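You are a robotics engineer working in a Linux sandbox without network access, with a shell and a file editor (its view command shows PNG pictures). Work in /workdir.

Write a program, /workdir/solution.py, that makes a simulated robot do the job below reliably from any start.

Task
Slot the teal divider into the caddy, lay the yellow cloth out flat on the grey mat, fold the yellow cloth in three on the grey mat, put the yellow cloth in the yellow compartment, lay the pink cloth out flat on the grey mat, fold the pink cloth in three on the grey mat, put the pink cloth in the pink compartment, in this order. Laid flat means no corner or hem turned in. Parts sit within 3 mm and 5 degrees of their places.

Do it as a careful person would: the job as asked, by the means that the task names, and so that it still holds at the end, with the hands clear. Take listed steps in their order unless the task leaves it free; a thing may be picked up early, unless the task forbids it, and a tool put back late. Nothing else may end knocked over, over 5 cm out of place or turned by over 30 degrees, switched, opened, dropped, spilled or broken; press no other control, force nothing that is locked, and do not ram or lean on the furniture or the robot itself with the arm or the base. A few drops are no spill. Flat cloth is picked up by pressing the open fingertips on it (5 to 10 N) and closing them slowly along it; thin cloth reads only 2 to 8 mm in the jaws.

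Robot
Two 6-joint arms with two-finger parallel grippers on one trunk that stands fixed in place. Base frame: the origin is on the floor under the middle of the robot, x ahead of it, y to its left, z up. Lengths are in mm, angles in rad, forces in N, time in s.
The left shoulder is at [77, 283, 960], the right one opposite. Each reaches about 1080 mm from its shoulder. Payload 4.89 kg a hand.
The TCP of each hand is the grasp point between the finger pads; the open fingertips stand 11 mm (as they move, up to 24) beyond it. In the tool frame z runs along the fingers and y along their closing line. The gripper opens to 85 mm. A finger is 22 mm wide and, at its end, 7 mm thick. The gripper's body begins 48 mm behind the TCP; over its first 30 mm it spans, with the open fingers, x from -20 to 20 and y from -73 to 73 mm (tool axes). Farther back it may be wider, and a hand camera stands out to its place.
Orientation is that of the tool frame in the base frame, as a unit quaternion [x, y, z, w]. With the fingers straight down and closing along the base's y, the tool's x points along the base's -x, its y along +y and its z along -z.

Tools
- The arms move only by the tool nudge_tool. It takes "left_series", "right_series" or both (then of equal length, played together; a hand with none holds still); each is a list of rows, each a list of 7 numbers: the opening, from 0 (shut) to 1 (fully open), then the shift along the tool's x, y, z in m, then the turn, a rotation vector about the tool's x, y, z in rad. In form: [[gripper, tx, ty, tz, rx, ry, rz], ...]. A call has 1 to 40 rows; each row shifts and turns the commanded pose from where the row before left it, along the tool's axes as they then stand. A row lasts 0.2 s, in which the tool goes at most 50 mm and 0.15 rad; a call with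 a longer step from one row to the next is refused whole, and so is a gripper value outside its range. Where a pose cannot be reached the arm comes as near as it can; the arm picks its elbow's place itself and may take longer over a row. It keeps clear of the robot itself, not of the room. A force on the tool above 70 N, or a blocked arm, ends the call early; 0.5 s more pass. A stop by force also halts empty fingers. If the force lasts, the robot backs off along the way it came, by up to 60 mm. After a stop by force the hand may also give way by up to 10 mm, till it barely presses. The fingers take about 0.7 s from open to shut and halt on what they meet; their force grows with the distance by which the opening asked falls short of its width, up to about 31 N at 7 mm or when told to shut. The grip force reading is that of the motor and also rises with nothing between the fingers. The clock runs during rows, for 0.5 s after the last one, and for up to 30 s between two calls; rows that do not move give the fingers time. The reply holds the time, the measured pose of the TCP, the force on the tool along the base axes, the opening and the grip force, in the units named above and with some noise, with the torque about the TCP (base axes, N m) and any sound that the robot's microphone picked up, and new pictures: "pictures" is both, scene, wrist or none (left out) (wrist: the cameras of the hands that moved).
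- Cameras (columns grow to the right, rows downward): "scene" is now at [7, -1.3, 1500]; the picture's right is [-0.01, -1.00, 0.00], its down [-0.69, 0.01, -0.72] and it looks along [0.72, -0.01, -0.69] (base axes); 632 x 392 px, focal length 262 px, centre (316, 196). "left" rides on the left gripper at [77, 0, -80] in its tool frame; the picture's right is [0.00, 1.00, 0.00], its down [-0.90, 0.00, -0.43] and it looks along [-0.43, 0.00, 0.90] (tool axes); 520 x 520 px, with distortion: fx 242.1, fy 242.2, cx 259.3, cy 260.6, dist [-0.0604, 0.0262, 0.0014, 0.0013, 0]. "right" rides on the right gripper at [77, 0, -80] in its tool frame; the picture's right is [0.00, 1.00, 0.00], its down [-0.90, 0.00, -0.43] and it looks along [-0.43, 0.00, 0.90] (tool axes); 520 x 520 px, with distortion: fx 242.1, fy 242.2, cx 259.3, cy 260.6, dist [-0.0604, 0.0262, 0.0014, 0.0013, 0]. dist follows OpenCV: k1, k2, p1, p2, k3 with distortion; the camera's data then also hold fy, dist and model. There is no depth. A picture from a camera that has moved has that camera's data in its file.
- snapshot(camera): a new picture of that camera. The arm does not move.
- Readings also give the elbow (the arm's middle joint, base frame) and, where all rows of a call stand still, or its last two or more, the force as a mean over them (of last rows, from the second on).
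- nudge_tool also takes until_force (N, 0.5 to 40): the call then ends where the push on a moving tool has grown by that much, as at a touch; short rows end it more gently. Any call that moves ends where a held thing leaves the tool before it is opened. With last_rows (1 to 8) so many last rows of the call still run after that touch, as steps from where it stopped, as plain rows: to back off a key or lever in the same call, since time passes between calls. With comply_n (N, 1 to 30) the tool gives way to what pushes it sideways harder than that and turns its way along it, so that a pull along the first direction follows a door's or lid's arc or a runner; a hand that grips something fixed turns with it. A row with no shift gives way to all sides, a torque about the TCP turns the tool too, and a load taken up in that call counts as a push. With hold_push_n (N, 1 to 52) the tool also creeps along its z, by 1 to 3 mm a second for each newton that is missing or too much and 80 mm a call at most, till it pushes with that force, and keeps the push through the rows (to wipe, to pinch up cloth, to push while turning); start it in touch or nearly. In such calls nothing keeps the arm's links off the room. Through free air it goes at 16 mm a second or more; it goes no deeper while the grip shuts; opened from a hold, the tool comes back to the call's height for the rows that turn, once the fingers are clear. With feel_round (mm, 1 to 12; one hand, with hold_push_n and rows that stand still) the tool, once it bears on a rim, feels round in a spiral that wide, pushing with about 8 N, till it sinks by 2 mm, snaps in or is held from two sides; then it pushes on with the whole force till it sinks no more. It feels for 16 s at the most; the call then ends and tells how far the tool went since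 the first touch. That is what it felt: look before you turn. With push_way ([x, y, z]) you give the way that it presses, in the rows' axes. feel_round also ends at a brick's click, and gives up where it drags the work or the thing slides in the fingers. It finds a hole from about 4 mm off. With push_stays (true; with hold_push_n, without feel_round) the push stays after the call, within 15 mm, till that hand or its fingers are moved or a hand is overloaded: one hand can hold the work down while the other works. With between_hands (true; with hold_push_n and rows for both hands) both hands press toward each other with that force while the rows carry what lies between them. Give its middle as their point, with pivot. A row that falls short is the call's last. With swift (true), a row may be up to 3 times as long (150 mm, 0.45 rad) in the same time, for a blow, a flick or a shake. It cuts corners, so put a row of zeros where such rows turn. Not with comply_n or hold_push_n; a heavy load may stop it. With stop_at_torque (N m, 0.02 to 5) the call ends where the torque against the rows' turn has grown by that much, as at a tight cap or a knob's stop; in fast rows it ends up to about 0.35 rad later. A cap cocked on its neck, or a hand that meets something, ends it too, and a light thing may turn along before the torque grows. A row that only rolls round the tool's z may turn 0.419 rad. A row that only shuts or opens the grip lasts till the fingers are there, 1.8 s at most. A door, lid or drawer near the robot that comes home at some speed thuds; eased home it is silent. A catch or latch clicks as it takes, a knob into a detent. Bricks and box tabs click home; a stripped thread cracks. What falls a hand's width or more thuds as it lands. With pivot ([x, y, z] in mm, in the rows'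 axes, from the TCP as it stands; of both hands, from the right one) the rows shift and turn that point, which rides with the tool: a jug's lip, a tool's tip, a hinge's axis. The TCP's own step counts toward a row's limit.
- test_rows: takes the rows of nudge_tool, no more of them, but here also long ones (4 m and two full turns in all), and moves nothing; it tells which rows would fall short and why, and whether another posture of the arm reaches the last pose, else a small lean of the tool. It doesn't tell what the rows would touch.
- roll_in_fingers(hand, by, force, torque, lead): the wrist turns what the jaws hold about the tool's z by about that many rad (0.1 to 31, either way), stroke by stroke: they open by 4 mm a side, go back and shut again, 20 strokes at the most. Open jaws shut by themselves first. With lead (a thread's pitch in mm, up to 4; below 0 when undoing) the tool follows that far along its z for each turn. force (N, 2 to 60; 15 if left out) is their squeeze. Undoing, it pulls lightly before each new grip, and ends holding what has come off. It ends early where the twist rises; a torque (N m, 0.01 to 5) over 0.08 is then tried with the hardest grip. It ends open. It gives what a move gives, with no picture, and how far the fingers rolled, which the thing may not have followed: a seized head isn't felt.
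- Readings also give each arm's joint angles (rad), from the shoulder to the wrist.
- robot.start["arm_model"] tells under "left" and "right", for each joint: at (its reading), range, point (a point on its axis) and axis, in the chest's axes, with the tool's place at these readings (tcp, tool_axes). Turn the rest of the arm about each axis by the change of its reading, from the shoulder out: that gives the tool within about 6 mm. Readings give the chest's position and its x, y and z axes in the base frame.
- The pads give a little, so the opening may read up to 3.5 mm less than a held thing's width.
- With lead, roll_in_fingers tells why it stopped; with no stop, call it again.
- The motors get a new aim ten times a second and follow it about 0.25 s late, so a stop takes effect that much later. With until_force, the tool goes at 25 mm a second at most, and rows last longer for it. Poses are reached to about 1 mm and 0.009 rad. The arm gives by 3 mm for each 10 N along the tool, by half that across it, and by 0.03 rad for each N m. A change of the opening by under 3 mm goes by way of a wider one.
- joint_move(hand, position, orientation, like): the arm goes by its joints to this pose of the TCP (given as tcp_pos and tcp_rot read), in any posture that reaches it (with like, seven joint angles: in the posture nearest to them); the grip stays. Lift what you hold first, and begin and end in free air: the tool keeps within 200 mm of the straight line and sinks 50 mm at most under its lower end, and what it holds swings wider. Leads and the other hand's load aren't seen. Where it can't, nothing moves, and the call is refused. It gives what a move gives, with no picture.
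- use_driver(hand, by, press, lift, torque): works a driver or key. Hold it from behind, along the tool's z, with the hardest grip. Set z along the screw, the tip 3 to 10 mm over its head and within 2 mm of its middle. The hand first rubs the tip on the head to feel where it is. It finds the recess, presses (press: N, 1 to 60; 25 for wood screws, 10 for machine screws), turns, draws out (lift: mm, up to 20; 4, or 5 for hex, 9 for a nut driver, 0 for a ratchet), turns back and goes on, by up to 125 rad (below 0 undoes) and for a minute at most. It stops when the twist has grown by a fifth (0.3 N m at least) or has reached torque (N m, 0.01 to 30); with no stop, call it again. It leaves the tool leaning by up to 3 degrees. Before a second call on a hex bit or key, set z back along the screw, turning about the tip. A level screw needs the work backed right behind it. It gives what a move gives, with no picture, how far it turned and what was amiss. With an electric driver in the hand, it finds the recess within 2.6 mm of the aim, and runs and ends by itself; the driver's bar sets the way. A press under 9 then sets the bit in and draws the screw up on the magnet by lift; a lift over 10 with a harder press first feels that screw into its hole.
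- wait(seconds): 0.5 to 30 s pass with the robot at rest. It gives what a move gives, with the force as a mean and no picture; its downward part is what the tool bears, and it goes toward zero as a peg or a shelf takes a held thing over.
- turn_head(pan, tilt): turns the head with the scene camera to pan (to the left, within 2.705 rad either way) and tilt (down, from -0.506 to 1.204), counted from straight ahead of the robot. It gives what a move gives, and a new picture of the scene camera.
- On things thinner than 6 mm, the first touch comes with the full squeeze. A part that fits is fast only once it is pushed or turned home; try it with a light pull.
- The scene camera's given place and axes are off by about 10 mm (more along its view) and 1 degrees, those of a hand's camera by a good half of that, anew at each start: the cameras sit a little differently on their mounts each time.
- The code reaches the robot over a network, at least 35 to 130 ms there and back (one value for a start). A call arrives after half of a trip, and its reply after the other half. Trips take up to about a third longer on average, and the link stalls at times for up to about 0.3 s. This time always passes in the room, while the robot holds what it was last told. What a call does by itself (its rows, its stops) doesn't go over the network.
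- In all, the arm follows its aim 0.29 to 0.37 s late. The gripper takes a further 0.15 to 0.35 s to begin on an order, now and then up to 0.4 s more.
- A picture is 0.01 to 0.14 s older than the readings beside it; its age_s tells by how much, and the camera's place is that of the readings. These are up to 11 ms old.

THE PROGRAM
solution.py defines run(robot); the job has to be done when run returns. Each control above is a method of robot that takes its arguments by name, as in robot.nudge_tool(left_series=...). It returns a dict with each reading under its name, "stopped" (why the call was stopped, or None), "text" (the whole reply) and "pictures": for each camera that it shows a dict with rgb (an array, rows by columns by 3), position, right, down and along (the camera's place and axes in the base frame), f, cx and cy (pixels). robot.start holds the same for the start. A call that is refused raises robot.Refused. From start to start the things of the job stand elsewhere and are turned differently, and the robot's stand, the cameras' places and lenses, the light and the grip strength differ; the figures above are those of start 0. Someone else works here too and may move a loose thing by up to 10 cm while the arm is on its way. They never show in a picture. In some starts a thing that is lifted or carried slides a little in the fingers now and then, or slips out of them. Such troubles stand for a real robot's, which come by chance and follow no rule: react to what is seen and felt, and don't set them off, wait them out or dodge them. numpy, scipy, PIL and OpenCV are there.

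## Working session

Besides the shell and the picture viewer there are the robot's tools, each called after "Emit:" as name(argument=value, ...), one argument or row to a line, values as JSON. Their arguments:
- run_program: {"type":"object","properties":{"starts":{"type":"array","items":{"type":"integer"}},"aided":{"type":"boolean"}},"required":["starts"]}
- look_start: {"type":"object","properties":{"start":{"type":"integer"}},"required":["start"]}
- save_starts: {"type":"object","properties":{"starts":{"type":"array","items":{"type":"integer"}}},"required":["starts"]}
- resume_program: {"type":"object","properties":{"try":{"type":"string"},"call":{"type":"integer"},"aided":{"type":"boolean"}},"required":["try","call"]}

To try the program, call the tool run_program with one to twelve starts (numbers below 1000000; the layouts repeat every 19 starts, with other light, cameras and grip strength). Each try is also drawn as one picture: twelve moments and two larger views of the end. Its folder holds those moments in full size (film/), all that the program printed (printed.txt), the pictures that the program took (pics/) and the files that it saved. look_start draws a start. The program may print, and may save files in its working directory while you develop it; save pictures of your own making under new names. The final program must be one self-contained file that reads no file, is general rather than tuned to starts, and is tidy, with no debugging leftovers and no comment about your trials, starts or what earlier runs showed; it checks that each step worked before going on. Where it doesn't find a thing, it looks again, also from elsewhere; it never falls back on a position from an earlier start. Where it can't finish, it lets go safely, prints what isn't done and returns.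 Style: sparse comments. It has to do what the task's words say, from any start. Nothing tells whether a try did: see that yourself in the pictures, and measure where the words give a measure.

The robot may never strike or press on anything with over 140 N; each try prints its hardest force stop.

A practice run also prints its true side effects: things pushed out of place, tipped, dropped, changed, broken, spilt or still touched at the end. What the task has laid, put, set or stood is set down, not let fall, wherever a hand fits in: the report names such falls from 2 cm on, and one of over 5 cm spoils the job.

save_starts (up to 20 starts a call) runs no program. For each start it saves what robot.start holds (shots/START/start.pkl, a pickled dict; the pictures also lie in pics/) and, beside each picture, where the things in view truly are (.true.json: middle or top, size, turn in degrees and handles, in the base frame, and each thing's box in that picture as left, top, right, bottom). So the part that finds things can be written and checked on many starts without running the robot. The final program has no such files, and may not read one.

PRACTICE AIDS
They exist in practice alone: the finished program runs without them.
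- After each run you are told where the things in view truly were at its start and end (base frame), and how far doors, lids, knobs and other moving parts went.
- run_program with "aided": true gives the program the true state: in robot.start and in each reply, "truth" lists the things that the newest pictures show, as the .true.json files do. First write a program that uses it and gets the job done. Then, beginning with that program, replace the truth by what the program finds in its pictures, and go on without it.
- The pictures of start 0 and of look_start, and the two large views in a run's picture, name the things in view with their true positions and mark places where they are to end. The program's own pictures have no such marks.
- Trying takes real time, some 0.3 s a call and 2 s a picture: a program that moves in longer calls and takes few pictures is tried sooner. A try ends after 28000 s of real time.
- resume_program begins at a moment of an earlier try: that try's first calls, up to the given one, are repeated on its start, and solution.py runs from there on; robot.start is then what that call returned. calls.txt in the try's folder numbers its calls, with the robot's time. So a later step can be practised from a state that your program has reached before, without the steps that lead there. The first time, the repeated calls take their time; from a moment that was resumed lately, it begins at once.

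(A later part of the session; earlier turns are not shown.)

```bash
cd /workdir; cat dev/p1_vision.py
```

```text
"""Slots the divider into the caddy, then lays out, folds and stores the two cloths."""
import copy

import cv2
import numpy as np
from scipy import ndimage
from scipy.optimize import least_squares
from scipy.spatial.transform import Rotation as Rot

HANDS = ('left', 'right')
UP = np.array([0.0, 0.0, 1.0])
TABLE_GUESS = 740.0
MAT_SIDE = 328.0
CLOTH = 260.0
BOARD = np.array([298.0, 5.0, 45.0])
CORNERS = ((-1, -1), (-1, 1), (1, 1), (1, -1))


class Failed(Exception):
    pass


class Slipped(Exception):
    pass


def unit(v):
    return np.asarray(v, float) / np.linalg.norm(v)


def heading(deg):
    return np.array([np.cos(np.radians(deg)), np.sin(np.radians(deg)), 0.0])


def bearing(v):
    return float(np.degrees(np.arctan2(v[1], v[0])))


def wrap(deg, period=360.0):
    return (deg + period / 2) % period - period / 2


def at(p, z):
    return np.array([p[0], p[1], z], float)


def left_of(v):
    return np.array([-v[1], v[0], 0.0])


# ---------------------------------------------------------------- pictures

class View:
    """A picture with its camera's pose, corrected by the mount error (turn, shift)."""

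    def __init__(self, pic, mount=(0,) * 6, white=(1, 1, 1)):
        self.rgb = np.asarray(pic['rgb'], np.float32) / np.asarray(white, np.float32)
        self.given = Rot.from_matrix(np.array([pic['right'], pic['down'], pic['along']], float).T)
        self.given_pos = np.array(pic['position'], float)
        self.K = np.array([[pic['f'], 0, pic['cx']], [0, pic.get('fy', pic['f']), pic['cy']], [0, 0, 1.0]])
        self.dist = np.array(pic['dist'], float) if pic.get('dist') is not None else np.zeros(5)
        self.remount(mount)

    def remount(self, mount):
        mount = np.array(mount, float)
        self.R = (self.given * Rot.from_rotvec(mount[:3])).as_matrix()
        self.pos = self.given_pos + self.given.apply(mount[3:])

    def project(self, pts):
        c = (np.asarray(pts, float) - self.pos) @ self.R
        z = np.maximum(c[..., 2], 1e-3)
        x, y = np.clip(c[..., 0] / z, -3, 3), np.clip(c[..., 1] / z, -3, 3)
        k1, k2, p1, p2, k3 = self.dist
        r2 = x * x + y * y
        s = 1 + r2 * (k1 + r2 * (k2 + r2 * k3))
        u = x * s + 2 * p1 * x * y + p2 * (r2 + 2 * x * x)
        v = y * s + p1 * (r2 + 2 * y * y) + 2 * p2 * x * y
        return np.stack([self.K[0, 0] * u + self.K[0, 2], self.K[1, 1] * v + self.K[1, 2]], -1)

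    def rays(self, pts):
        return (np.asarray(pts, float) - self.pos) @ self.R

    def hit(self, rays, z):
        d = rays @ self.R.T
        return self.pos + d * ((z - self.pos[2]) / d[:, 2:])

    def sample(self, pts):
        uv = self.project(pts).astype(np.float32)
        return cv2.remap(self.rgb, uv[..., 0], uv[..., 1], cv2.INTER_LINEAR)


class Plan:
    """A view seen from straight above, true to scale at one height."""

    def __init__(self, view, centre, half, z, res=1.0):
        self.origin, self.res, self.z = np.asarray(centre[:2], float) - half, res, z
        n = (2 * np.broadcast_to(half, 2) / res).astype(int)
        self.grid = self.world(np.stack(np.meshgrid(np.arange(n[0]), np.arange(n[1])), -1))
        self.rgb = view.sample(self.grid)

    def world(self, px):
        xy = self.origin + np.asarray(px, float) * self.res
        return np.concatenate([xy, np.full(xy.shape[:-1] + (1,), self.z)], -1)

    def rectangle(self, mask):
        """Centre, long side, short side and bearing of the long side."""
        c, (a, b), deg = cv2.minAreaRect(cv2.findNonZero(mask.astype(np.uint8)))
        if a < b:
            a, b, deg = b, a, deg + 90
        return self.world(c), (a + 1) * self.res, (b + 1) * self.res, wrap(deg, 180)


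def tones(rgb):
    """Log red/green, log blue/green and brightness, relative to the table's white."""
    r, g, b = np.moveaxis(rgb + 0.012, -1, 0)
    return np.log(r / g), np.log(b / g), rgb.max(-1)


def coloured(rgb, name):
    red, blue, level = tones(rgb)
    if name == 'yellow':
        return (blue < -0.45) & (red < 0.1 - 0.18 * blue) & (red > -0.1) & (level > 0.12)
    if name == 'pink':
        return (red > 0.24) & (blue > 0.08) & (blue < red) & (level > 0.12)
    if name == 'teal':
        return (red < -0.3) & (abs(blue) < 0.21) & (level > 0.12)
    if name == 'mat':
        return (abs(red + 0.13) < 0.09) & (abs(blue - 0.02) < 0.08) & (level > 0.2) & (level < 0.68)
    raise ValueError(name)


def closed(mask, size):
    return cv2.morphologyEx(mask.astype(np.uint8), cv2.MORPH_CLOSE, np.ones(np.broadcast_to(size, 2), np.uint8)) > 0


def blobs(mask, min_area, opening=3):
    mask = cv2.morphologyEx(mask.astype(np.uint8), cv2.MORPH_OPEN, np.ones((opening, opening), np.uint8))
    n, labels, stats, _ = cv2.connectedComponentsWithStats(mask)
    order = sorted(range(1, n), key=lambda i: -stats[i, cv2.CC_STAT_AREA])
    return [labels == i for i in order if stats[i, cv2.CC_STAT_AREA] >= min_area]


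def table_white(rgb):
    """The table's colour: the commonest hue among the bright places."""
    px = rgb.reshape(-1, 3)
    px = px[px.min(1) >= np.percentile(px.min(1), 70)]
    hues = np.stack(tones(px)[:2], -1)
    counts, edges = np.histogramdd(hues, [np.arange(-1.5, 1.5, 0.02)] * 2)
    peak = np.unravel_index(ndimage.gaussian_filter(counts, 1.5).argmax(), counts.shape)
    alike = (abs(hues - edges[0][list(peak)] - 0.01) < 0.2).all(1)
    px = px[alike] if alike.any() else px
    level = px.mean(1)
    return np.maximum(np.median(px[level >= np.percentile(level, 50)], 0), 1.0)


def edge_points(view, a, b, outward, reach, feature, inside, outside, count=60):
    """Points of the edge near the line a-b, where `feature` falls most steeply outward."""
    s = np.arange(-reach - 4, reach + 4.01, 0.25)
    base = np.linspace(a, b, count)
    rgb = view.sample(base[:, None] + s[None, :, None] * outward)
    fall = -ndimage.gaussian_filter1d(feature(rgb), 2.5, axis=1, order=1)
    fall[:, :16] = fall[:, -16:] = 0
    is_in, is_out = inside(rgb), outside(rgb)
    found = []
    for i, k in enumerate(fall.argmax(1)):
        if 16 < k < len(s) - 17 and is_in[i, k - 14] and is_out[i, k + 14]:
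            w = np.maximum(fall[i, k - 10:k + 11] - 0.35 * fall[i, k], 0)
            found.append(base[i] + outward * (w @ s[k - 10:k + 11]) / w.sum())
    return np.array(found).reshape(-1, 3)


class Frame:
    """A level frame on the table: u points roughly ahead, v to its left."""

    def __init__(self, centre, yaw):
        self.centre, self.yaw = np.array(centre, float), float(yaw)
        self.u = heading(yaw)
        self.v = left_of(self.u)
        self.z = self.centre[2]

    def point(self, u, v, z=0.0):
        return self.centre + u * self.u + v * self.v + z * UP

    def local(self, p):
        d = np.asarray(p, float) - self.centre
        return np.stack([d @ self.u, d @ self.v], -1)

    def toward(self, other, t):
        return Frame(self.centre + t * (other.centre - self.centre), self.yaw + t * (other.yaw - self.yaw))


def rough_mat(view):
    plan = Plan(view, (750, 0), np.array([450, 600]), TABLE_GUESS, 3.0)
    rgb = cv2.blur(plan.rgb, (3, 3)) / table_white(plan.rgb)
    best = None
    for blob in blobs(coloured(rgb, 'mat'), 0.5 * (MAT_SIDE / 3) ** 2, 7):
        centre, long, short, yaw = plan.rectangle(blob)
        miss = abs(long - MAT_SIDE) + abs(short - MAT_SIDE)
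        if miss < 80 and (best is None or miss < best[0]):
            best = miss, Frame(centre, wrap(yaw, 90))


def mat_edges(view, mat, reach):
    def bare(rgb):
        red, blue, level = tones(rgb)
        return (level > 0.5) & (abs(red) < 0.12) & (abs(blue) < 0.12)

    edges = []
    for k in range(4):
        out = heading(mat.yaw + 90 * k)
        mid, run = mat.centre + out * MAT_SIDE / 2, left_of(out) * (MAT_SIDE / 2 - 20)
        edges.append(view.rays(edge_points(view, mid - run, mid + run, out, reach,
                                           lambda rgb: -rgb[..., 1], lambda rgb: coloured(rgb, 'mat'), bare)))
    return edges


def fit_mount(views, mat):
    """The camera's mount error and the mat's pose from the mat's edges in several views."""
    x = np.r_[np.zeros(6), mat.centre, mat.yaw, MAT_SIDE]
    start = x.copy()
    spread = np.r_[[0.02] * 3, [8.0] * 3, [50.0] * 4, 4.0]
    for reach in (30, 12, 5):
        edges = [mat_edges(v, Frame(x[6:9], x[9]), reach) for v in views]

        def misfit(x):
            r = [(x - start) / spread]
            for view, sides in zip(views, edges):
                view.remount(x[:6])
                for k, rays in enumerate(sides):
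                    r.append(((view.hit(rays, x[8]) - x[6:9]) @ heading(x[9] + 90 * k) - x[10] / 2) / 0.4)
            return np.concatenate(r)

        fit = least_squares(misfit, x, loss='soft_l1', x_scale=np.r_[[0.005] * 3, [1.0] * 6, 0.3, 1.0])
        x = fit.x
        r = misfit(x)[len(x):] * 0.4
    good = (len(r) > 100 * len(views) and np.median(abs(r)) < 0.6 and abs(x[10] - MAT_SIDE) < 5
            and all(sum(len(sides[k]) for sides in edges) > 50 for k in range(4)))
    return (x[:6], Frame(x[6:9], x[9])) if good else None


def rough_caddy(view, near):
    """The caddy's frame at its floor and the side (+1 left, -1 right) of the yellow compartment."""
    plan = Plan(view, near, np.array([400, 650]), near[2] + 3, 2.5)
    floors = {}
    for name in ('yellow', 'pink'):
        found = [plan.rectangle(b) for b in blobs(closed(coloured(plan.rgb, name), 13), 2000, 5)]
        floors[name] = [r for r in found if 200 < r[1] < 340 and 70 < r[2] < 145]
    for y in floors['yellow']:
        for p in floors['pink']:
            if 100 < np.linalg.norm(y[0] - p[0]) < 165 and abs(wrap(y[3] - p[3], 180)) < 12:
                frame = Frame((y[0] + p[0]) / 2, y[3] + wrap(p[3] - y[3], 180) / 2)
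                return frame, np.sign((y[0] - p[0]) @ frame.v)
    return None


def floor_edges(view, caddy, name, side, reach):
    """Points of a compartment floor's inner edge, near end and far end."""
    channel = 1 if name == 'yellow' else 2
    tests = (lambda rgb: rgb[..., channel], lambda rgb: coloured(rgb, name), lambda rgb: rgb.max(-1) > 0.1)
    inner = edge_points(view, caddy.point(-125, 7 * side), caddy.point(125, 7 * side), -side * caddy.v, reach, *tests)
    return [inner] + [edge_points(view, caddy.point(150 * end, 20 * side), caddy.point(150 * end, 100 * side),
                                  end * caddy.u, reach, *tests, 20) for end in (-1, 1)]


def fit_caddy(view, caddy, yellow_side, least_ends=1):
    """Refines the caddy's frame on the inner edges and the ends of its two coloured floors."""
    for reach in (10, 3):
        lines = [(pts, axis, sign) for name, side in (('yellow', yellow_side), ('pink', -yellow_side))
                 for pts, axis, sign in zip(floor_edges(view, caddy, name, side, reach), (1, 0, 0), (side, -1, 1))
                 if len(pts) >= 8]
        long_edges = sum(axis for _, axis, _ in lines)
        if long_edges < 2 or len(lines) - long_edges < least_ends:
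            return None

        def misfit(x):
            frame = Frame(at(x, caddy.z), x[2])
            return np.concatenate([[0.3 * (x[3] - 149), 0.01 * caddy.local(frame.centre)[0]]]
                                  + [frame.local(pts)[:, axis] * sign - x[3 + axis] for pts, axis, sign in lines])

        fit = least_squares(misfit, np.r_[caddy.centre[:2], caddy.yaw, 149, 8], loss='cauchy', f_scale=0.4)
        caddy = Frame(at(fit.x, caddy.z), fit.x[2])
    log('  fit_caddy', fit.x, np.median(abs(fit.fun)), [len(l[0]) for l in lines])
    return caddy if np.median(abs(fit.fun)) < 0.5 and abs(fit.x[3] - 149) < 6 and abs(fit.x[4] - 8.5) < 2 else None


def rough_board(view, near, z, radius):
    plan = Plan(view, near, radius, z, 1.5)
    for blob in blobs(closed(coloured(plan.rgb, 'teal'), 25), 300, 2):
        centre, long, short, yaw = plan.rectangle(blob)
        if 220 < long < 380 and short < 0.4 * long:
            return Frame(centre, yaw)
    return None


def board_ends(view, centre, along, up):
    """The ends of the board's middle line, taken to lie in the plane given by a point and two axes."""
    s, t = np.meshgrid(np.arange(-260.0, 260), np.arange(-70.0, 70))
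    rgb = view.sample(centre + s[..., None] * along + t[..., None] * up)
    for blob in blobs(closed(coloured(rgb, 'teal'), (3, 81)), 6000, 7):
        (s0, t0), (long, short), deg = cv2.minAreaRect(np.c_[s[blob], t[blob]].astype(np.float32))
        if long < short:
            long, short, deg = short, long, deg + 90
        if abs(long - BOARD[0]) < 30 and short < 85:
            break
    else:
        return None
    cos, sin, _ = heading(wrap(deg, 180))
    centre, along, up = centre + s0 * along + t0 * up, cos * along + sin * up, cos * up - sin * along
    colour = np.median(rgb[blob], 0)
    tests = (lambda px: -np.linalg.norm(px - colour, axis=-1), lambda px: px[..., 1] > 0.1, lambda px: tones(px)[0] > -0.35)
    ends, rims = [], []
    for sign in (-1, 1):
        end, rim = centre + sign * along * long / 2, centre + sign * up * short / 2
        ends.append((edge_points(view, end - 12 * up, end + 12 * up, sign * along, 8, *tests, 12) - centre) @ along)
        rims.append([(edge_points(view, rim + k * 100 * along, rim + k * 136 * along, sign * up, 10, *tests, 12) - centre) @ up
                     for k in (-1, 1)])
    if min(map(len, ends + rims[0] + rims[1])) < 4:
        return None
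    s = np.array([np.median(e) for e in ends])
    t = np.array([(np.median(low) + np.median(high)) / 2 for low, high in zip(*rims)])
    t = t.mean() + (t[1] - t[0]) * s / 236
    return centre + s[:, None] * along + t[:, None] * up


def standing_board(view, board):
    """Refines the frame of the upright board, seen from its side."""
    for _ in range(2):
        ends = board_ends(view, board.centre, board.u, UP)
        if ends is None:
            return None
        a, b = view.hit(view.rays(ends), board.z)
        board = Frame((a + b) / 2, bearing(b - a))
    log('  standing', board.centre, board.yaw, np.linalg.norm(b - a))
    return board if abs(np.linalg.norm(b - a) - BOARD[0]) < 12 else None


def board_top(view, caddy):
    """Heights of the slotted board's upper edge over the caddy's floor, near both ends."""
    tops = [edge_points(view, caddy.point(70 * end, 0, BOARD[2]), caddy.point(125 * end, 0, BOARD[2]), UP, 16,
                        lambda rgb: -tones(rgb)[0], lambda rgb: tones(rgb)[0] < -0.3, lambda rgb: tones(rgb)[0] > -0.3, 20)
            for end in (-1, 1)]
    return np.array([np.median(top[:, 2]) - caddy.z for top in tops]) if min(map(len, tops)) > 4 else None


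class Sheet:
    """A cloth's outline seen from above, in the frame of its bounding rectangle."""

    def __init__(self, plan, mask):
        self.plan, self.mask = plan, ndimage.binary_fill_holes(mask)
        centre, long, short, yaw = plan.rectangle(self.mask)
        self.frame = Frame(centre, wrap(yaw, 90))
        self.size = np.array([long, short] if abs(yaw) < 45 else [short, long])
        self.area = self.mask.sum() * plan.res ** 2
        contours, _ = cv2.findContours(self.mask.astype(np.uint8), cv2.RETR_EXTERNAL, cv2.CHAIN_APPROX_NONE)
        self.outline = plan.world(max(contours, key=len)[:, 0])

    def turned(self, yaw):
        """The same outline, with its ends and sides counted along another bearing."""
        sheet = copy.copy(self)
        sheet.frame = Frame(self.frame.centre, yaw)
        sheet.size = np.ptp(sheet.frame.local(self.outline), axis=0)
        return sheet

    def covers(self, pts):
        px = (np.asarray(pts)[..., :2] - self.plan.origin) / self.plan.res
        return ndimage.map_coordinates(self.mask.astype(np.float32), [px[..., 1], px[..., 0]], order=1)

    def corner(self, end, side):
        return self.outline[np.argmax(self.frame.local(self.outline) @ [end, side])]

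    def squareness(self, end, side):
        """How well the outline at this corner matches a right angle: 1 for a true, flat corner."""
        s, t = np.meshgrid(np.arange(-12, 45.0), np.arange(-12, 45.0))
        inside, best = (s > -1) & (t > -1), 0
        for turn in range(-24, 25, 4):
            u = heading(self.frame.yaw + turn)
            seen = self.covers(self.corner(end, side) - s[..., None] * end * u - t[..., None] * side * left_of(u))
            best = max(best, 1 - abs(seen - inside).sum() / inside.sum())
        return best

    def corner_angle(self, end, side):
        """The outline's angle close to the corner, in degrees; a turned-in corner is blunt."""
        ring = np.array([heading(deg) for deg in range(0, 360, 3)])
        return 360 * self.covers(self.corner(end, side) + 14 * ring).mean()

    def sides(self):
        corners = np.array([self.corner(*c) for c in CORNERS])
        return np.linalg.norm(corners - np.roll(corners, 1, 0), axis=1)

    def edge_length(self, end):
        return np.linalg.norm(self.corner(end, 1) - self.corner(end, -1))


def find_sheet(view, name, near, half, z, caddy=None, res=1.0):
    """The largest patch of the cloth's colour near a place, leaving out the caddy."""
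    plan = Plan(view, near, half, z, res)
    mask = coloured(cv2.blur(plan.rgb, (2, 2)) if res > 1 else plan.rgb, name)
    if caddy is not None:
        mask &= ~(abs(caddy.local(plan.grid)) < [160, 135]).all(-1)
    for blob in blobs(closed(mask, 3), 60 ** 2 / res ** 2):
        sheet = Sheet(plan, blob)
        if sheet.size.max() < 1.5 * CLOTH:
            return sheet
    return None
```

```bash
cd /workdir; cat dev/p2_motion.py; cat dev/dbg.py; cat dev/e23.py; cat dev/e21.py
```

```text
# ---------------------------------------------------------------- motion

CAMERA = np.array([77.0, 0.0, -80.0])
SIDE = {'left': 1, 'right': -1}
OTHER = {'left': 'right', 'right': 'left'}


class Pose:
    """TCP position, the bearing the hand's camera faces, the fingertips' lean (degrees) and the opening (mm)."""

    def __init__(self, pos, yaw=0.0, lean=(0, 0, 0), gap=85.0):
        self.pos, self.yaw, self.lean, self.gap = np.array(pos, float), float(yaw), np.array(lean, float), float(gap)

    @property
    def rot(self):
        tip = Rot.from_rotvec(np.radians([self.lean[1], -self.lean[0], 0]))
        return tip * Rot.from_euler('z', self.yaw, degrees=True) * Rot.from_quat([0, 1, 0, 0])

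    @staticmethod
    def of(pos, rot, near_yaw, gap):
        z = rot.apply(UP)
        lean = at(z, 0) / max(np.hypot(z[0], z[1]), 1e-9) * np.degrees(np.arccos(np.clip(-z[2], -1, 1)))
        level = Rot.from_rotvec(np.radians([lean[1], -lean[0], 0])).inv() * rot
        return Pose(pos, near_yaw + wrap(bearing(level.apply([-1, 0, 0])) - near_yaw), lean, gap)

    @property
    def tip(self):
        return self.pos + tip_reach(self.gap) * self.rot.apply(UP)

    def but(self, **changes):
        return Pose(**{**vars(self), **changes})

    def moved(self, shift):
        return self.but(pos=self.pos + shift)

    def opened(self, gap):
        """Another opening, with the fingertips staying at their depth."""
        return self.but(gap=gap).moved((tip_reach(self.gap) - tip_reach(gap)) * self.rot.apply(UP))

    def toward(self, other, t):
        return Pose(**{k: v + (vars(other)[k] - v) * t for k, v in vars(self).items()})


def tip_reach(gap):
    """How far the fingertips stand beyond the TCP at this opening."""
    return float(np.interp(gap, [0, 20, 40, 60, 85], [24.0, 24.0, 22.5, 18.5, 11.0]))


def camera_at(place, yaw, tilt=0.0):
    pose = Pose(place, yaw, -tilt * heading(yaw))
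    return pose.moved(-pose.rot.apply(CAMERA))


def camera_on(target, yaw, distance, slope):
    """Looks at the target `slope` degrees from upright, with it in the clear upper half of the picture."""
    sight = np.sin(np.radians(slope)) * heading(yaw) - np.cos(np.radians(slope)) * UP
    return camera_at(target - distance * sight, yaw, 13 - slope)


class Arms:
    def __init__(self, robot):
        self.robot, self.now = robot, dict(robot.start)
        self.aim = {h: Pose((0, 0, 0), gap=85 if self.width(h) > 80 else max(self.width(h) - 8, 0)) for h in HANDS}
        self.aim = {h: self.measured(h) for h in HANDS}
        self.holding = {h: None for h in HANDS}  # the least width at which a hand still holds its load
        self.mount = {c: np.zeros(6) for c in (*HANDS, 'scene')}
        self.white = {c: np.ones(3) for c in (*HANDS, 'scene')}
        chest = np.array(robot.start['chest position'])
        self.shoulder = {h: chest + robot.start['arm_model'][h]['point'][0] for h in HANDS}

    def measured(self, h):
        return Pose.of(self.now[h + '_tcp_pos'], Rot.from_quat(self.now[h + '_tcp_rot']), self.aim[h].yaw, self.aim[h].gap)

    def width(self, h):
        return self.now[h + '_grip_width']

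    def force(self, h):
        return np.array(self.now.get(h + '_mean force') or self.now[h + '_contact_force'], float)

    def look(self, camera):
        pic = self.robot.snapshot(camera=camera)['pictures'][camera]
        return View(pic, self.mount[camera], self.white[camera])

    def wrist(self, h, pose):
        """The places of the last two wrist joints, and the level direction of the arm's plane."""
        z = pose.rot.apply(UP)
        last = pose.pos - 242 * z
        out = last - self.shoulder[h]
        ahead = heading(bearing(out) + SIDE[h] * np.degrees(np.arcsin(min(134 / np.hypot(*out[:2]), 1))))
        return last, last - 100 * unit(np.cross(z, left_of(ahead))), ahead

    def spare_reach(self, h, pose):
        """How much of the upper and lower arm's length is left at this pose."""
        _, joint, ahead = self.wrist(h, pose)
        out = joint - self.shoulder[h]
        return 812 - np.hypot(out @ ahead, out[2])

    def crowded(self, poses):
        """Whether the two hands or wrists would come too close at these poses."""
        links = []
        for h in HANDS:
            last, joint, _ = self.wrist(h, poses[h])
            links.append(np.r_[np.linspace(poses[h].pos, last, 10)[3:], np.linspace(last, joint, 5)])
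        log('  apart', np.linalg.norm(links[0][:, None] - links[1], axis=-1).min())
        return np.linalg.norm(links[0][:, None] - links[1], axis=-1).min() < 114

    def outward(self, h, pos):
        return unit(at(pos - self.shoulder[h], 0))

    def in_reach(self, h, pose, spare=8.0):
        """The pose, leaning outward as far as it takes to reach it."""
        for extra in range(0, 62, 2):
            leaning = pose.but(lean=pose.lean + extra * self.outward(h, pose.pos))
            if self.spare_reach(h, leaning) >= spare:
                break
        return leaning

    def tips_at(self, h, point, yaw, gap=0.0, lean=(0, 0, 0), way=None):
        """The pose with the fingertips at this point, leaning `way` (else outward) as far as the reach asks."""
        way = self.outward(h, point) if way is None else way
        for extra in range(0, 62, 2):
            pose = Pose(point, yaw, lean + extra * way, gap)
            pose = pose.moved(point - pose.tip)
            if self.spare_reach(h, pose) >= 8:
                break
        return pose

    def go(self, step=45.0, turn=0.14, **kw):
        """Plays the way points given as left= and right= together; other arguments go to nudge_tool."""
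        paths = {h: kw.pop(h) for h in HANDS if h in kw}
        paths = {h: p if isinstance(p, list) else [p] for h, p in paths.items()}
        track = {h: [self.aim[h]] for h in paths}
        for i in range(max(map(len, paths.values()))):
            legs = {h: (track[h][-1], p[min(i, len(p) - 1)]) for h, p in paths.items()}
            n = max(max(np.linalg.norm(b.pos - a.pos) / step,
                        np.radians(np.hypot(b.yaw - a.yaw, np.linalg.norm(b.lean - a.lean))) / turn)
                    for a, b in legs.values())
            n = max(int(np.ceil(n - 1e-6)), 1)
            for h, (a, b) in legs.items():
                track[h] += [a.toward(b, (k + 1) / n).but(gap=b.gap) for k in range(n)]
        for first in range(0, len(track[h]) - 1, 40):
            if not self.play({h: t[first:first + 41] for h, t in track.items()}, kw):
                return False
        return True

    def play(self, track, options):
        series = {}
        track = {h: [p.but(gap=0) for p in poses] if self.holding[h] is not None else poses for h, poses in track.items()}
        for h, poses in track.items():
            rots = [p.rot for p in poses]
            series[h + '_series'] = [
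                [float(np.clip(b.gap / 85, 0, 1)), *(ra.inv().apply(b.pos - a.pos) / 1000).tolist(),
                 *(ra.inv() * rb).as_rotvec().tolist()]
                for a, b, ra, rb in zip(poses, poses[1:], rots, rots[1:])]
        self.now = self.robot.nudge_tool(**series, **options)
        arrived = not self.now['stopped']
        for h, poses in track.items():
            pos = np.array(self.now[h + '_tcp_pos'])
            aim = poses[-1]
            if self.now['stopped']:
                fine = [a.toward(b, t / 10).but(gap=b.gap) for a, b in zip(poses, poses[1:]) for t in range(11)]
                aim = min(fine[::-1], key=lambda p: np.linalg.norm(p.pos - pos))
            if 'hold_push_n' in options:
                z = aim.rot.apply(UP)
                aim = aim.moved(z * ((pos - aim.pos) @ z + 0.3 * max(-self.force(h) @ z, 0)))
            self.aim[h] = aim
            real = self.measured(h)
            if (np.linalg.norm(real.pos - aim.pos) > 5 + 0.3 * np.linalg.norm(self.force(h))
                    or (real.rot.inv() * aim.rot).magnitude() > 0.06):
                self.aim[h], arrived = real, False
        if self.now['stopped']:
            log('   stopped:', self.now['stopped'])
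        lost = [h for h in track if self.holding[h] is not None and self.width(h) < self.holding[h]]
        if lost:
            log('   LOST', lost, [self.width(h) for h in lost])
            for h in lost:
                self.holding[h] = None
            raise Slipped
        return arrived

    def travel(self, **targets):
        """A move through free air, tried again where the arm fell behind or was stopped."""
        targets = {h: [self.in_reach(h, p) for p in (path if isinstance(path, list) else [path])]
                   for h, path in targets.items()}
        if self.go(**targets):
            return True
        return self.go(step=25.0, **{h: path[-1] for h, path in targets.items()})

    def settle(self, *hands):
        """Waits in free air and takes the hands' real places as their aims."""
        self.go(**{h: [self.aim[h]] * 2 for h in hands})
        for h in hands:
            self.aim[h] = self.aim[h].but(pos=self.measured(h).pos)

    def set_down(self, poses):
        """Lowers the hands toward these poses till their load touches, then lets go."""
        self.go(**poses, step=10, until_force=3)
        self.holding = {h: None for h in HANDS}
        self.go(**{h: [self.aim[h].but(gap=self.width(h) + 22)] * 4 for h in poses})
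        self.go(**{h: self.aim[h].moved(100 * UP) for h in poses}, step=20)

    def parking(self, h):
        return Pose((480, 440 * SIDE[h], 1050))

    def rise(self, hands, z):
        low = {h: self.in_reach(h, self.aim[h].but(pos=at(self.aim[h].pos, z))) for h in hands if self.aim[h].pos[2] < z - 5}
        if low:
            self.go(**low)

    def park(self, *hands):
        hands = [h for h in hands if np.linalg.norm(self.aim[h].pos - self.parking(h).pos) > 20]
        if hands:
            self.rise(hands, TABLE_GUESS + 120)
            self.travel(**{h: self.parking(h) for h in hands})

np.set_printoptions(precision=2, suppress=True, linewidth=220)
_LOG = []
_ARMS = []


def log(*a):
    t = _ARMS[0].now.get('time_s', 0) if _ARMS else 0
    with open('log.txt', 'a') as f:
        print('%6.1f' % t, *[round(float(x), 2) if isinstance(x, (float, np.floating)) else x for x in a], file=f)


def truth(arms, name):
    t = [t for t in arms.robot.snapshot(camera='scene').get('truth', []) if name + ' cloth' == t['name']]
    if t:
        c = np.array(t[0].get('corners', np.zeros((4, 3))))
        log('truth', t[0]['centre'], c.astype(int).tolist(), 'top', t[0].get('top_z'), 'sides', np.linalg.norm(c - np.roll(c, 1, 0), axis=1).round())


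def oblique(arms, mat, yaw=90):
    arms.rise(HANDS, mat.z + 110)
    arms.travel(left=Pose(mat.point(0, 330, 260)), right=camera_on(mat.point(0, 0, 0), yaw, 330, 58))
    arms.look('right')

_LAYOUTS = [(760,-25,792,311),(660,-75,685,230),(760,-125,798,194),(710,25,797,307),(610,-75,644,258),(660,25,696,342),(660,-25,748,296),(710,-25,827,280),(610,-75,726,243),(710,-25,750,277),(660,25,762,319),(660,25,703,317),(710,75,774,375),(660,-25,734,298),(710,-75,722,210),(660,75,688,382),(610,-75,704,250),(760,25,791,314),(660,-75,779,207)]


def layout(robot):
    t = {t['name']: t.get('top') or t.get('centre') for t in robot.start['truth']}
    c = (np.array(t['yellow cloth'][:2]) + t['pink cloth'][:2]) / 2
    return int(np.argmin(np.linalg.norm(np.array(_LAYOUTS) - (t['grey mat'][:2] + list(c)), axis=1)))


def thing(reply, name):
    return [t for t in reply['truth'] if t['name'] == name][0]


_N = [0]


def picture(plan, tag):
    _N[0] += 1
    cv2.imwrite('top%02d_%s.png' % (_N[0], tag), np.clip(plan.rgb * 215, 0, 255).astype(np.uint8).transpose(1, 0, 2)[::-1, ::-1, ::-1])


def show(cloth, sheet):
    picture(sheet.plan, cloth.name)
    k = [(e, s) for e in (-1, 1) for s in (-1, 1)]
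    log('SHEET', _N[0], cloth.mat.local(sheet.frame.centre).round(), round(sheet.frame.yaw), 'size', sheet.size.round(), 'side', round(np.sqrt(sheet.area)),
        'ang', [round(sheet.corner_angle(*c)) for c in CORNERS], 'sides', sheet.sides().round(),
        'top', [(t.get('top_z', 0) - 743, [round(np.linalg.norm(np.array(t['corners'])[:, :2] - sheet.corner(*c)[:2], axis=1).min()) for c in CORNERS])
                for t in getattr(cloth.arms, 'truth', []) if t['name'] == cloth.name + ' cloth' and len(t.get('corners', [])) == 4])


def _look(self, camera):
    reply = self.robot.snapshot(camera=camera)
    self.truth = reply.get('truth') or []
    return View(reply['pictures'][camera], self.mount[camera], self.white[camera])


Arms.look = _look


def in_caddy(cloth):
    arms, goal = cloth.arms, cloth.compartment()
    arms.rise(HANDS, goal.z + 110)
    arms.travel(left=arms.parking('left'))
    arms.travel(right=camera_on(goal.centre, 0, 330, 5))
    picture(Plan(arms.look('right'), goal.centre, 260, goal.z + 5), 'caddy')
    log('CADDY', [(Frame(goal.centre, goal.yaw - 90).local(t['corners']).round().astype(int).tolist(), t['top_z'] - 743) for t in arms.truth if t['name'] == cloth.name + ' cloth'])


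def curtain(view, a, b):
    _N[0] += 1
    u, z = np.meshgrid(np.arange(-260, 260.), np.arange(-260, 260.))
    rgb = view.sample((a + b) / 2 + u[..., None] * unit(b - a) - (z[..., None] + 80) * UP)
    cv2.imwrite('top%02d_curtain.png' % _N[0], np.clip(rgb * 215, 0, 255).astype(np.uint8)[..., ::-1])


def state(div):
    arms = div.arms
    aim, tool = arms.aim['right'], arms.measured('right')
    t = {t['name']: t for t in arms.robot.snapshot(camera='left').get('truth') or []}
    out = []
    for k, v in t.items():
        if 'divider' in k or 'caddy' in k:
            out.append((k[:12], div.table.caddy.local(v.get('centre') or v.get('top')).round(1).tolist(), round((v.get('centre') or v.get('top'))[2], 1), v.get('yaw')))
    log('    lag', aim.pos - tool.pos, (aim.rot * tool.rot.inv()).as_rotvec() * 150, out)

def jaws(arms, tag):
    ims = []
    for h in HANDS:
        v = arms.look(h)
        x, y = v.project(arms.measured(h).tip).astype(int)
        ims.append(cv2.resize(np.clip(v.rgb[y - 60:y + 40, x - 50:x + 50] * 215, 0, 255).astype(np.uint8), None, fx=2, fy=2, interpolation=cv2.INTER_CUBIC))
    _J[0] += 1
    cv2.imwrite('jaw%02d_%s_%.0f_%.0f.png' % (_J[0], tag, *map(arms.width, HANDS)), np.vstack(ims)[..., ::-1])


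_J = [0, 0]
REMEDIES = ['ease', 'regather', 'rock', 'press', 'rise', 'shift']


def remedy(self, hands, thickest):
    arms = self.arms
    if thickest > 50:
        return
    jaws(arms, 'shut')
    log('NOTE S', *[arms.width(h) for h in HANDS], 'F', *[arms.now[h + '_grip_force'] for h in HANDS])
    if max(map(arms.width, hands)) > thickest:
        arms.go(**{h: [arms.aim[h].moved(0.01 * k * UP) for k in range(6)] for h in hands})
    _J[1] += 1
    for k in range(4):
        hands = [h for h in hands if arms.width(h) > thickest]
        if not hands:
            break
        name = REMEDIES[(_J[1] + k) % 6]
        before = [arms.width(h) for h in hands]
        A = {h: arms.aim[h] for h in hands}
        U = {h: heading(A[h].yaw + 90) for h in hands}
        seq = lambda h, gs, p=None: [(p or arms.aim[h]).but(gap=g).moved(0.01 * i * UP) for i, g in enumerate(gs)]
        if name == 'ease':
            arms.go(**{h: seq(h, [arms.width(h) + 6] * 3 + [0] * 4) for h in hands}, hold_push_n=9)
        elif name == 'press':
            arms.go(**{h: seq(h, [arms.width(h) + 7] * 6 + [0] * 4) for h in hands}, hold_push_n=22)
        elif name == 'regather':
            arms.go(**{h: self.slide_finger(h, -U[h], [12, 18, 24, 30, 30]) for h in hands}, hold_push_n=9)
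            arms.go(**{h: self.slide_finger(h, -U[h], [20, 10, 0, 0, 0, 0]) for h in hands}, hold_push_n=9)
        elif name == 'rock':
            T = {h: arms.tips_at(h, A[h].tip + 2 * UP, A[h].yaw, 0, A[h].lean - 25 * U[h]) for h in hands}
            arms.go(**{h: seq(h, [arms.width(h) + 6] * 3) + [T[h].but(gap=arms.width(h) + 6)] + seq(h, [0] * 5, T[h]) + [A[h]] for h in hands})
        elif name == 'rise':
            arms.go(**{h: seq(h, [arms.width(h) + 6] * 3) + seq(h, [arms.width(h) + 6] * 2 + [0] * 5, A[h].moved(7 * UP)) for h in hands})
        elif name == 'shift':
            arms.go(**{h: seq(h, [20] * 3) + [A[h].but(gap=20).moved(30 * UP)] for h in hands}, step=10)
            P = {h: A[h].but(gap=32).moved(3 * UP - 8 * U[h] + 10 * SIDE[h] * left_of(U[h])) for h in hands}
            arms.go(**{h: [P[h].moved(25 * UP)] * 3 for h in hands})
            self.touch(P, 9)
            arms.go(**{h: self.slide_finger(h, -U[h], [*range(28, 0, -4), 0, 0, 0]) for h in hands}, hold_push_n=9)
        log('NOTE', name, *before, '>', *[arms.width(h) for h in hands])
        jaws(arms, name)


def jam_bench(arms, table, k):
    Pincher.squeeze_again = remedy
    _J[1] = k
    c, folded, n = Cloth(table, 'yellow'), 0, k
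    while arms.now['time_s'] < 720:
        try:
            sheet = c.look()
            if not (folded and c.is_folded(sheet)):
                folded = 3 * c.fold(c.spread(sheet))
                continue
            folded, n = folded - 1, n + 1
            Cloth.V = dict(gap=(40, 36, 32)[n % 3])
            log('NOTE gap', Cloth.V['gap'])
            if c.take_strip(sheet):
                c.span += 2
                c.carry(c.line, 1, [(6, 26, 0), (36, 60, 0), (42, 190, 0)], step=15)
                length = c.hanging_length()
                log('  hanging', length, c.drop)
                log('NOTE W', *[arms.width(h) for h in HANDS], '\n CADDY')
                if length > 130:
                    jaws(arms, 'open')
                c.put_back(CLOTH if length > 130 else CLOTH / 3)
        except Slipped:
            c.put_back()


def spread_bench(arms, table, k):
    c, rng = Cloth(table, 'yellow'), np.random.default_rng(k)
    places = [(115, 115), (0, 0), (-115, 0), (60, -60), (-115, -115), (0, 110)]
    first = True
    while arms.now['time_s'] < 600:
        try:
            sheet = c.look()
            if first:
                first = False
                c.string_out('left', c.fingers.pose('left', at(sheet.frame.point(*rng.uniform(-50, 50, 2)), c.mat.z + 4), -90, 30), c.mat.u)
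                continue
            sheet = c.spread(sheet)
            log('CADDY FLAT at', arms.now['time_s'])
            k += 1
            if arms.now['time_s'] < 600:
                c.string_out('right', c.fingers.pose('right', at(sheet.frame.point(*places[k % 6]), c.mat.z + 2), 90, 36), c.mat.u)
        except Slipped:
            c.put_back()


def run(robot):
    arms = Arms(robot); _ARMS.append(arms)
    k = layout(robot)
    table = Table(arms)
    table.caddy, table.yellow_side = Frame(table.mat.point(5, -325, 3), 0), 1
    look = Cloth.look

    def capped(self):
        if arms.now['time_s'] > 850:
            raise Failed('time')
        return look(self)
    Cloth.look = capped
    try:
        (jam_bench if k in (0, 1, 2, 5, 12, 13, 14, 17, 18) else spread_bench)(arms, table, k)
    except Failed as e:
        log('FAILED', e)

_run = run


def run(robot):
    k = layout(robot)
    Cloth.V = {0: dict(gap=36), 3: dict(gap=36, fgap=36), 7: dict(fgap=36), 10: dict(gap=36), 14: dict(gap=36, fgap=36), 17: dict(fgap=36), 18: dict(gap=36, fgap=36), 9: dict(gap=36)}.get(k, {})
    log('VARIANT', k, Cloth.V)
    _run(robot)
```

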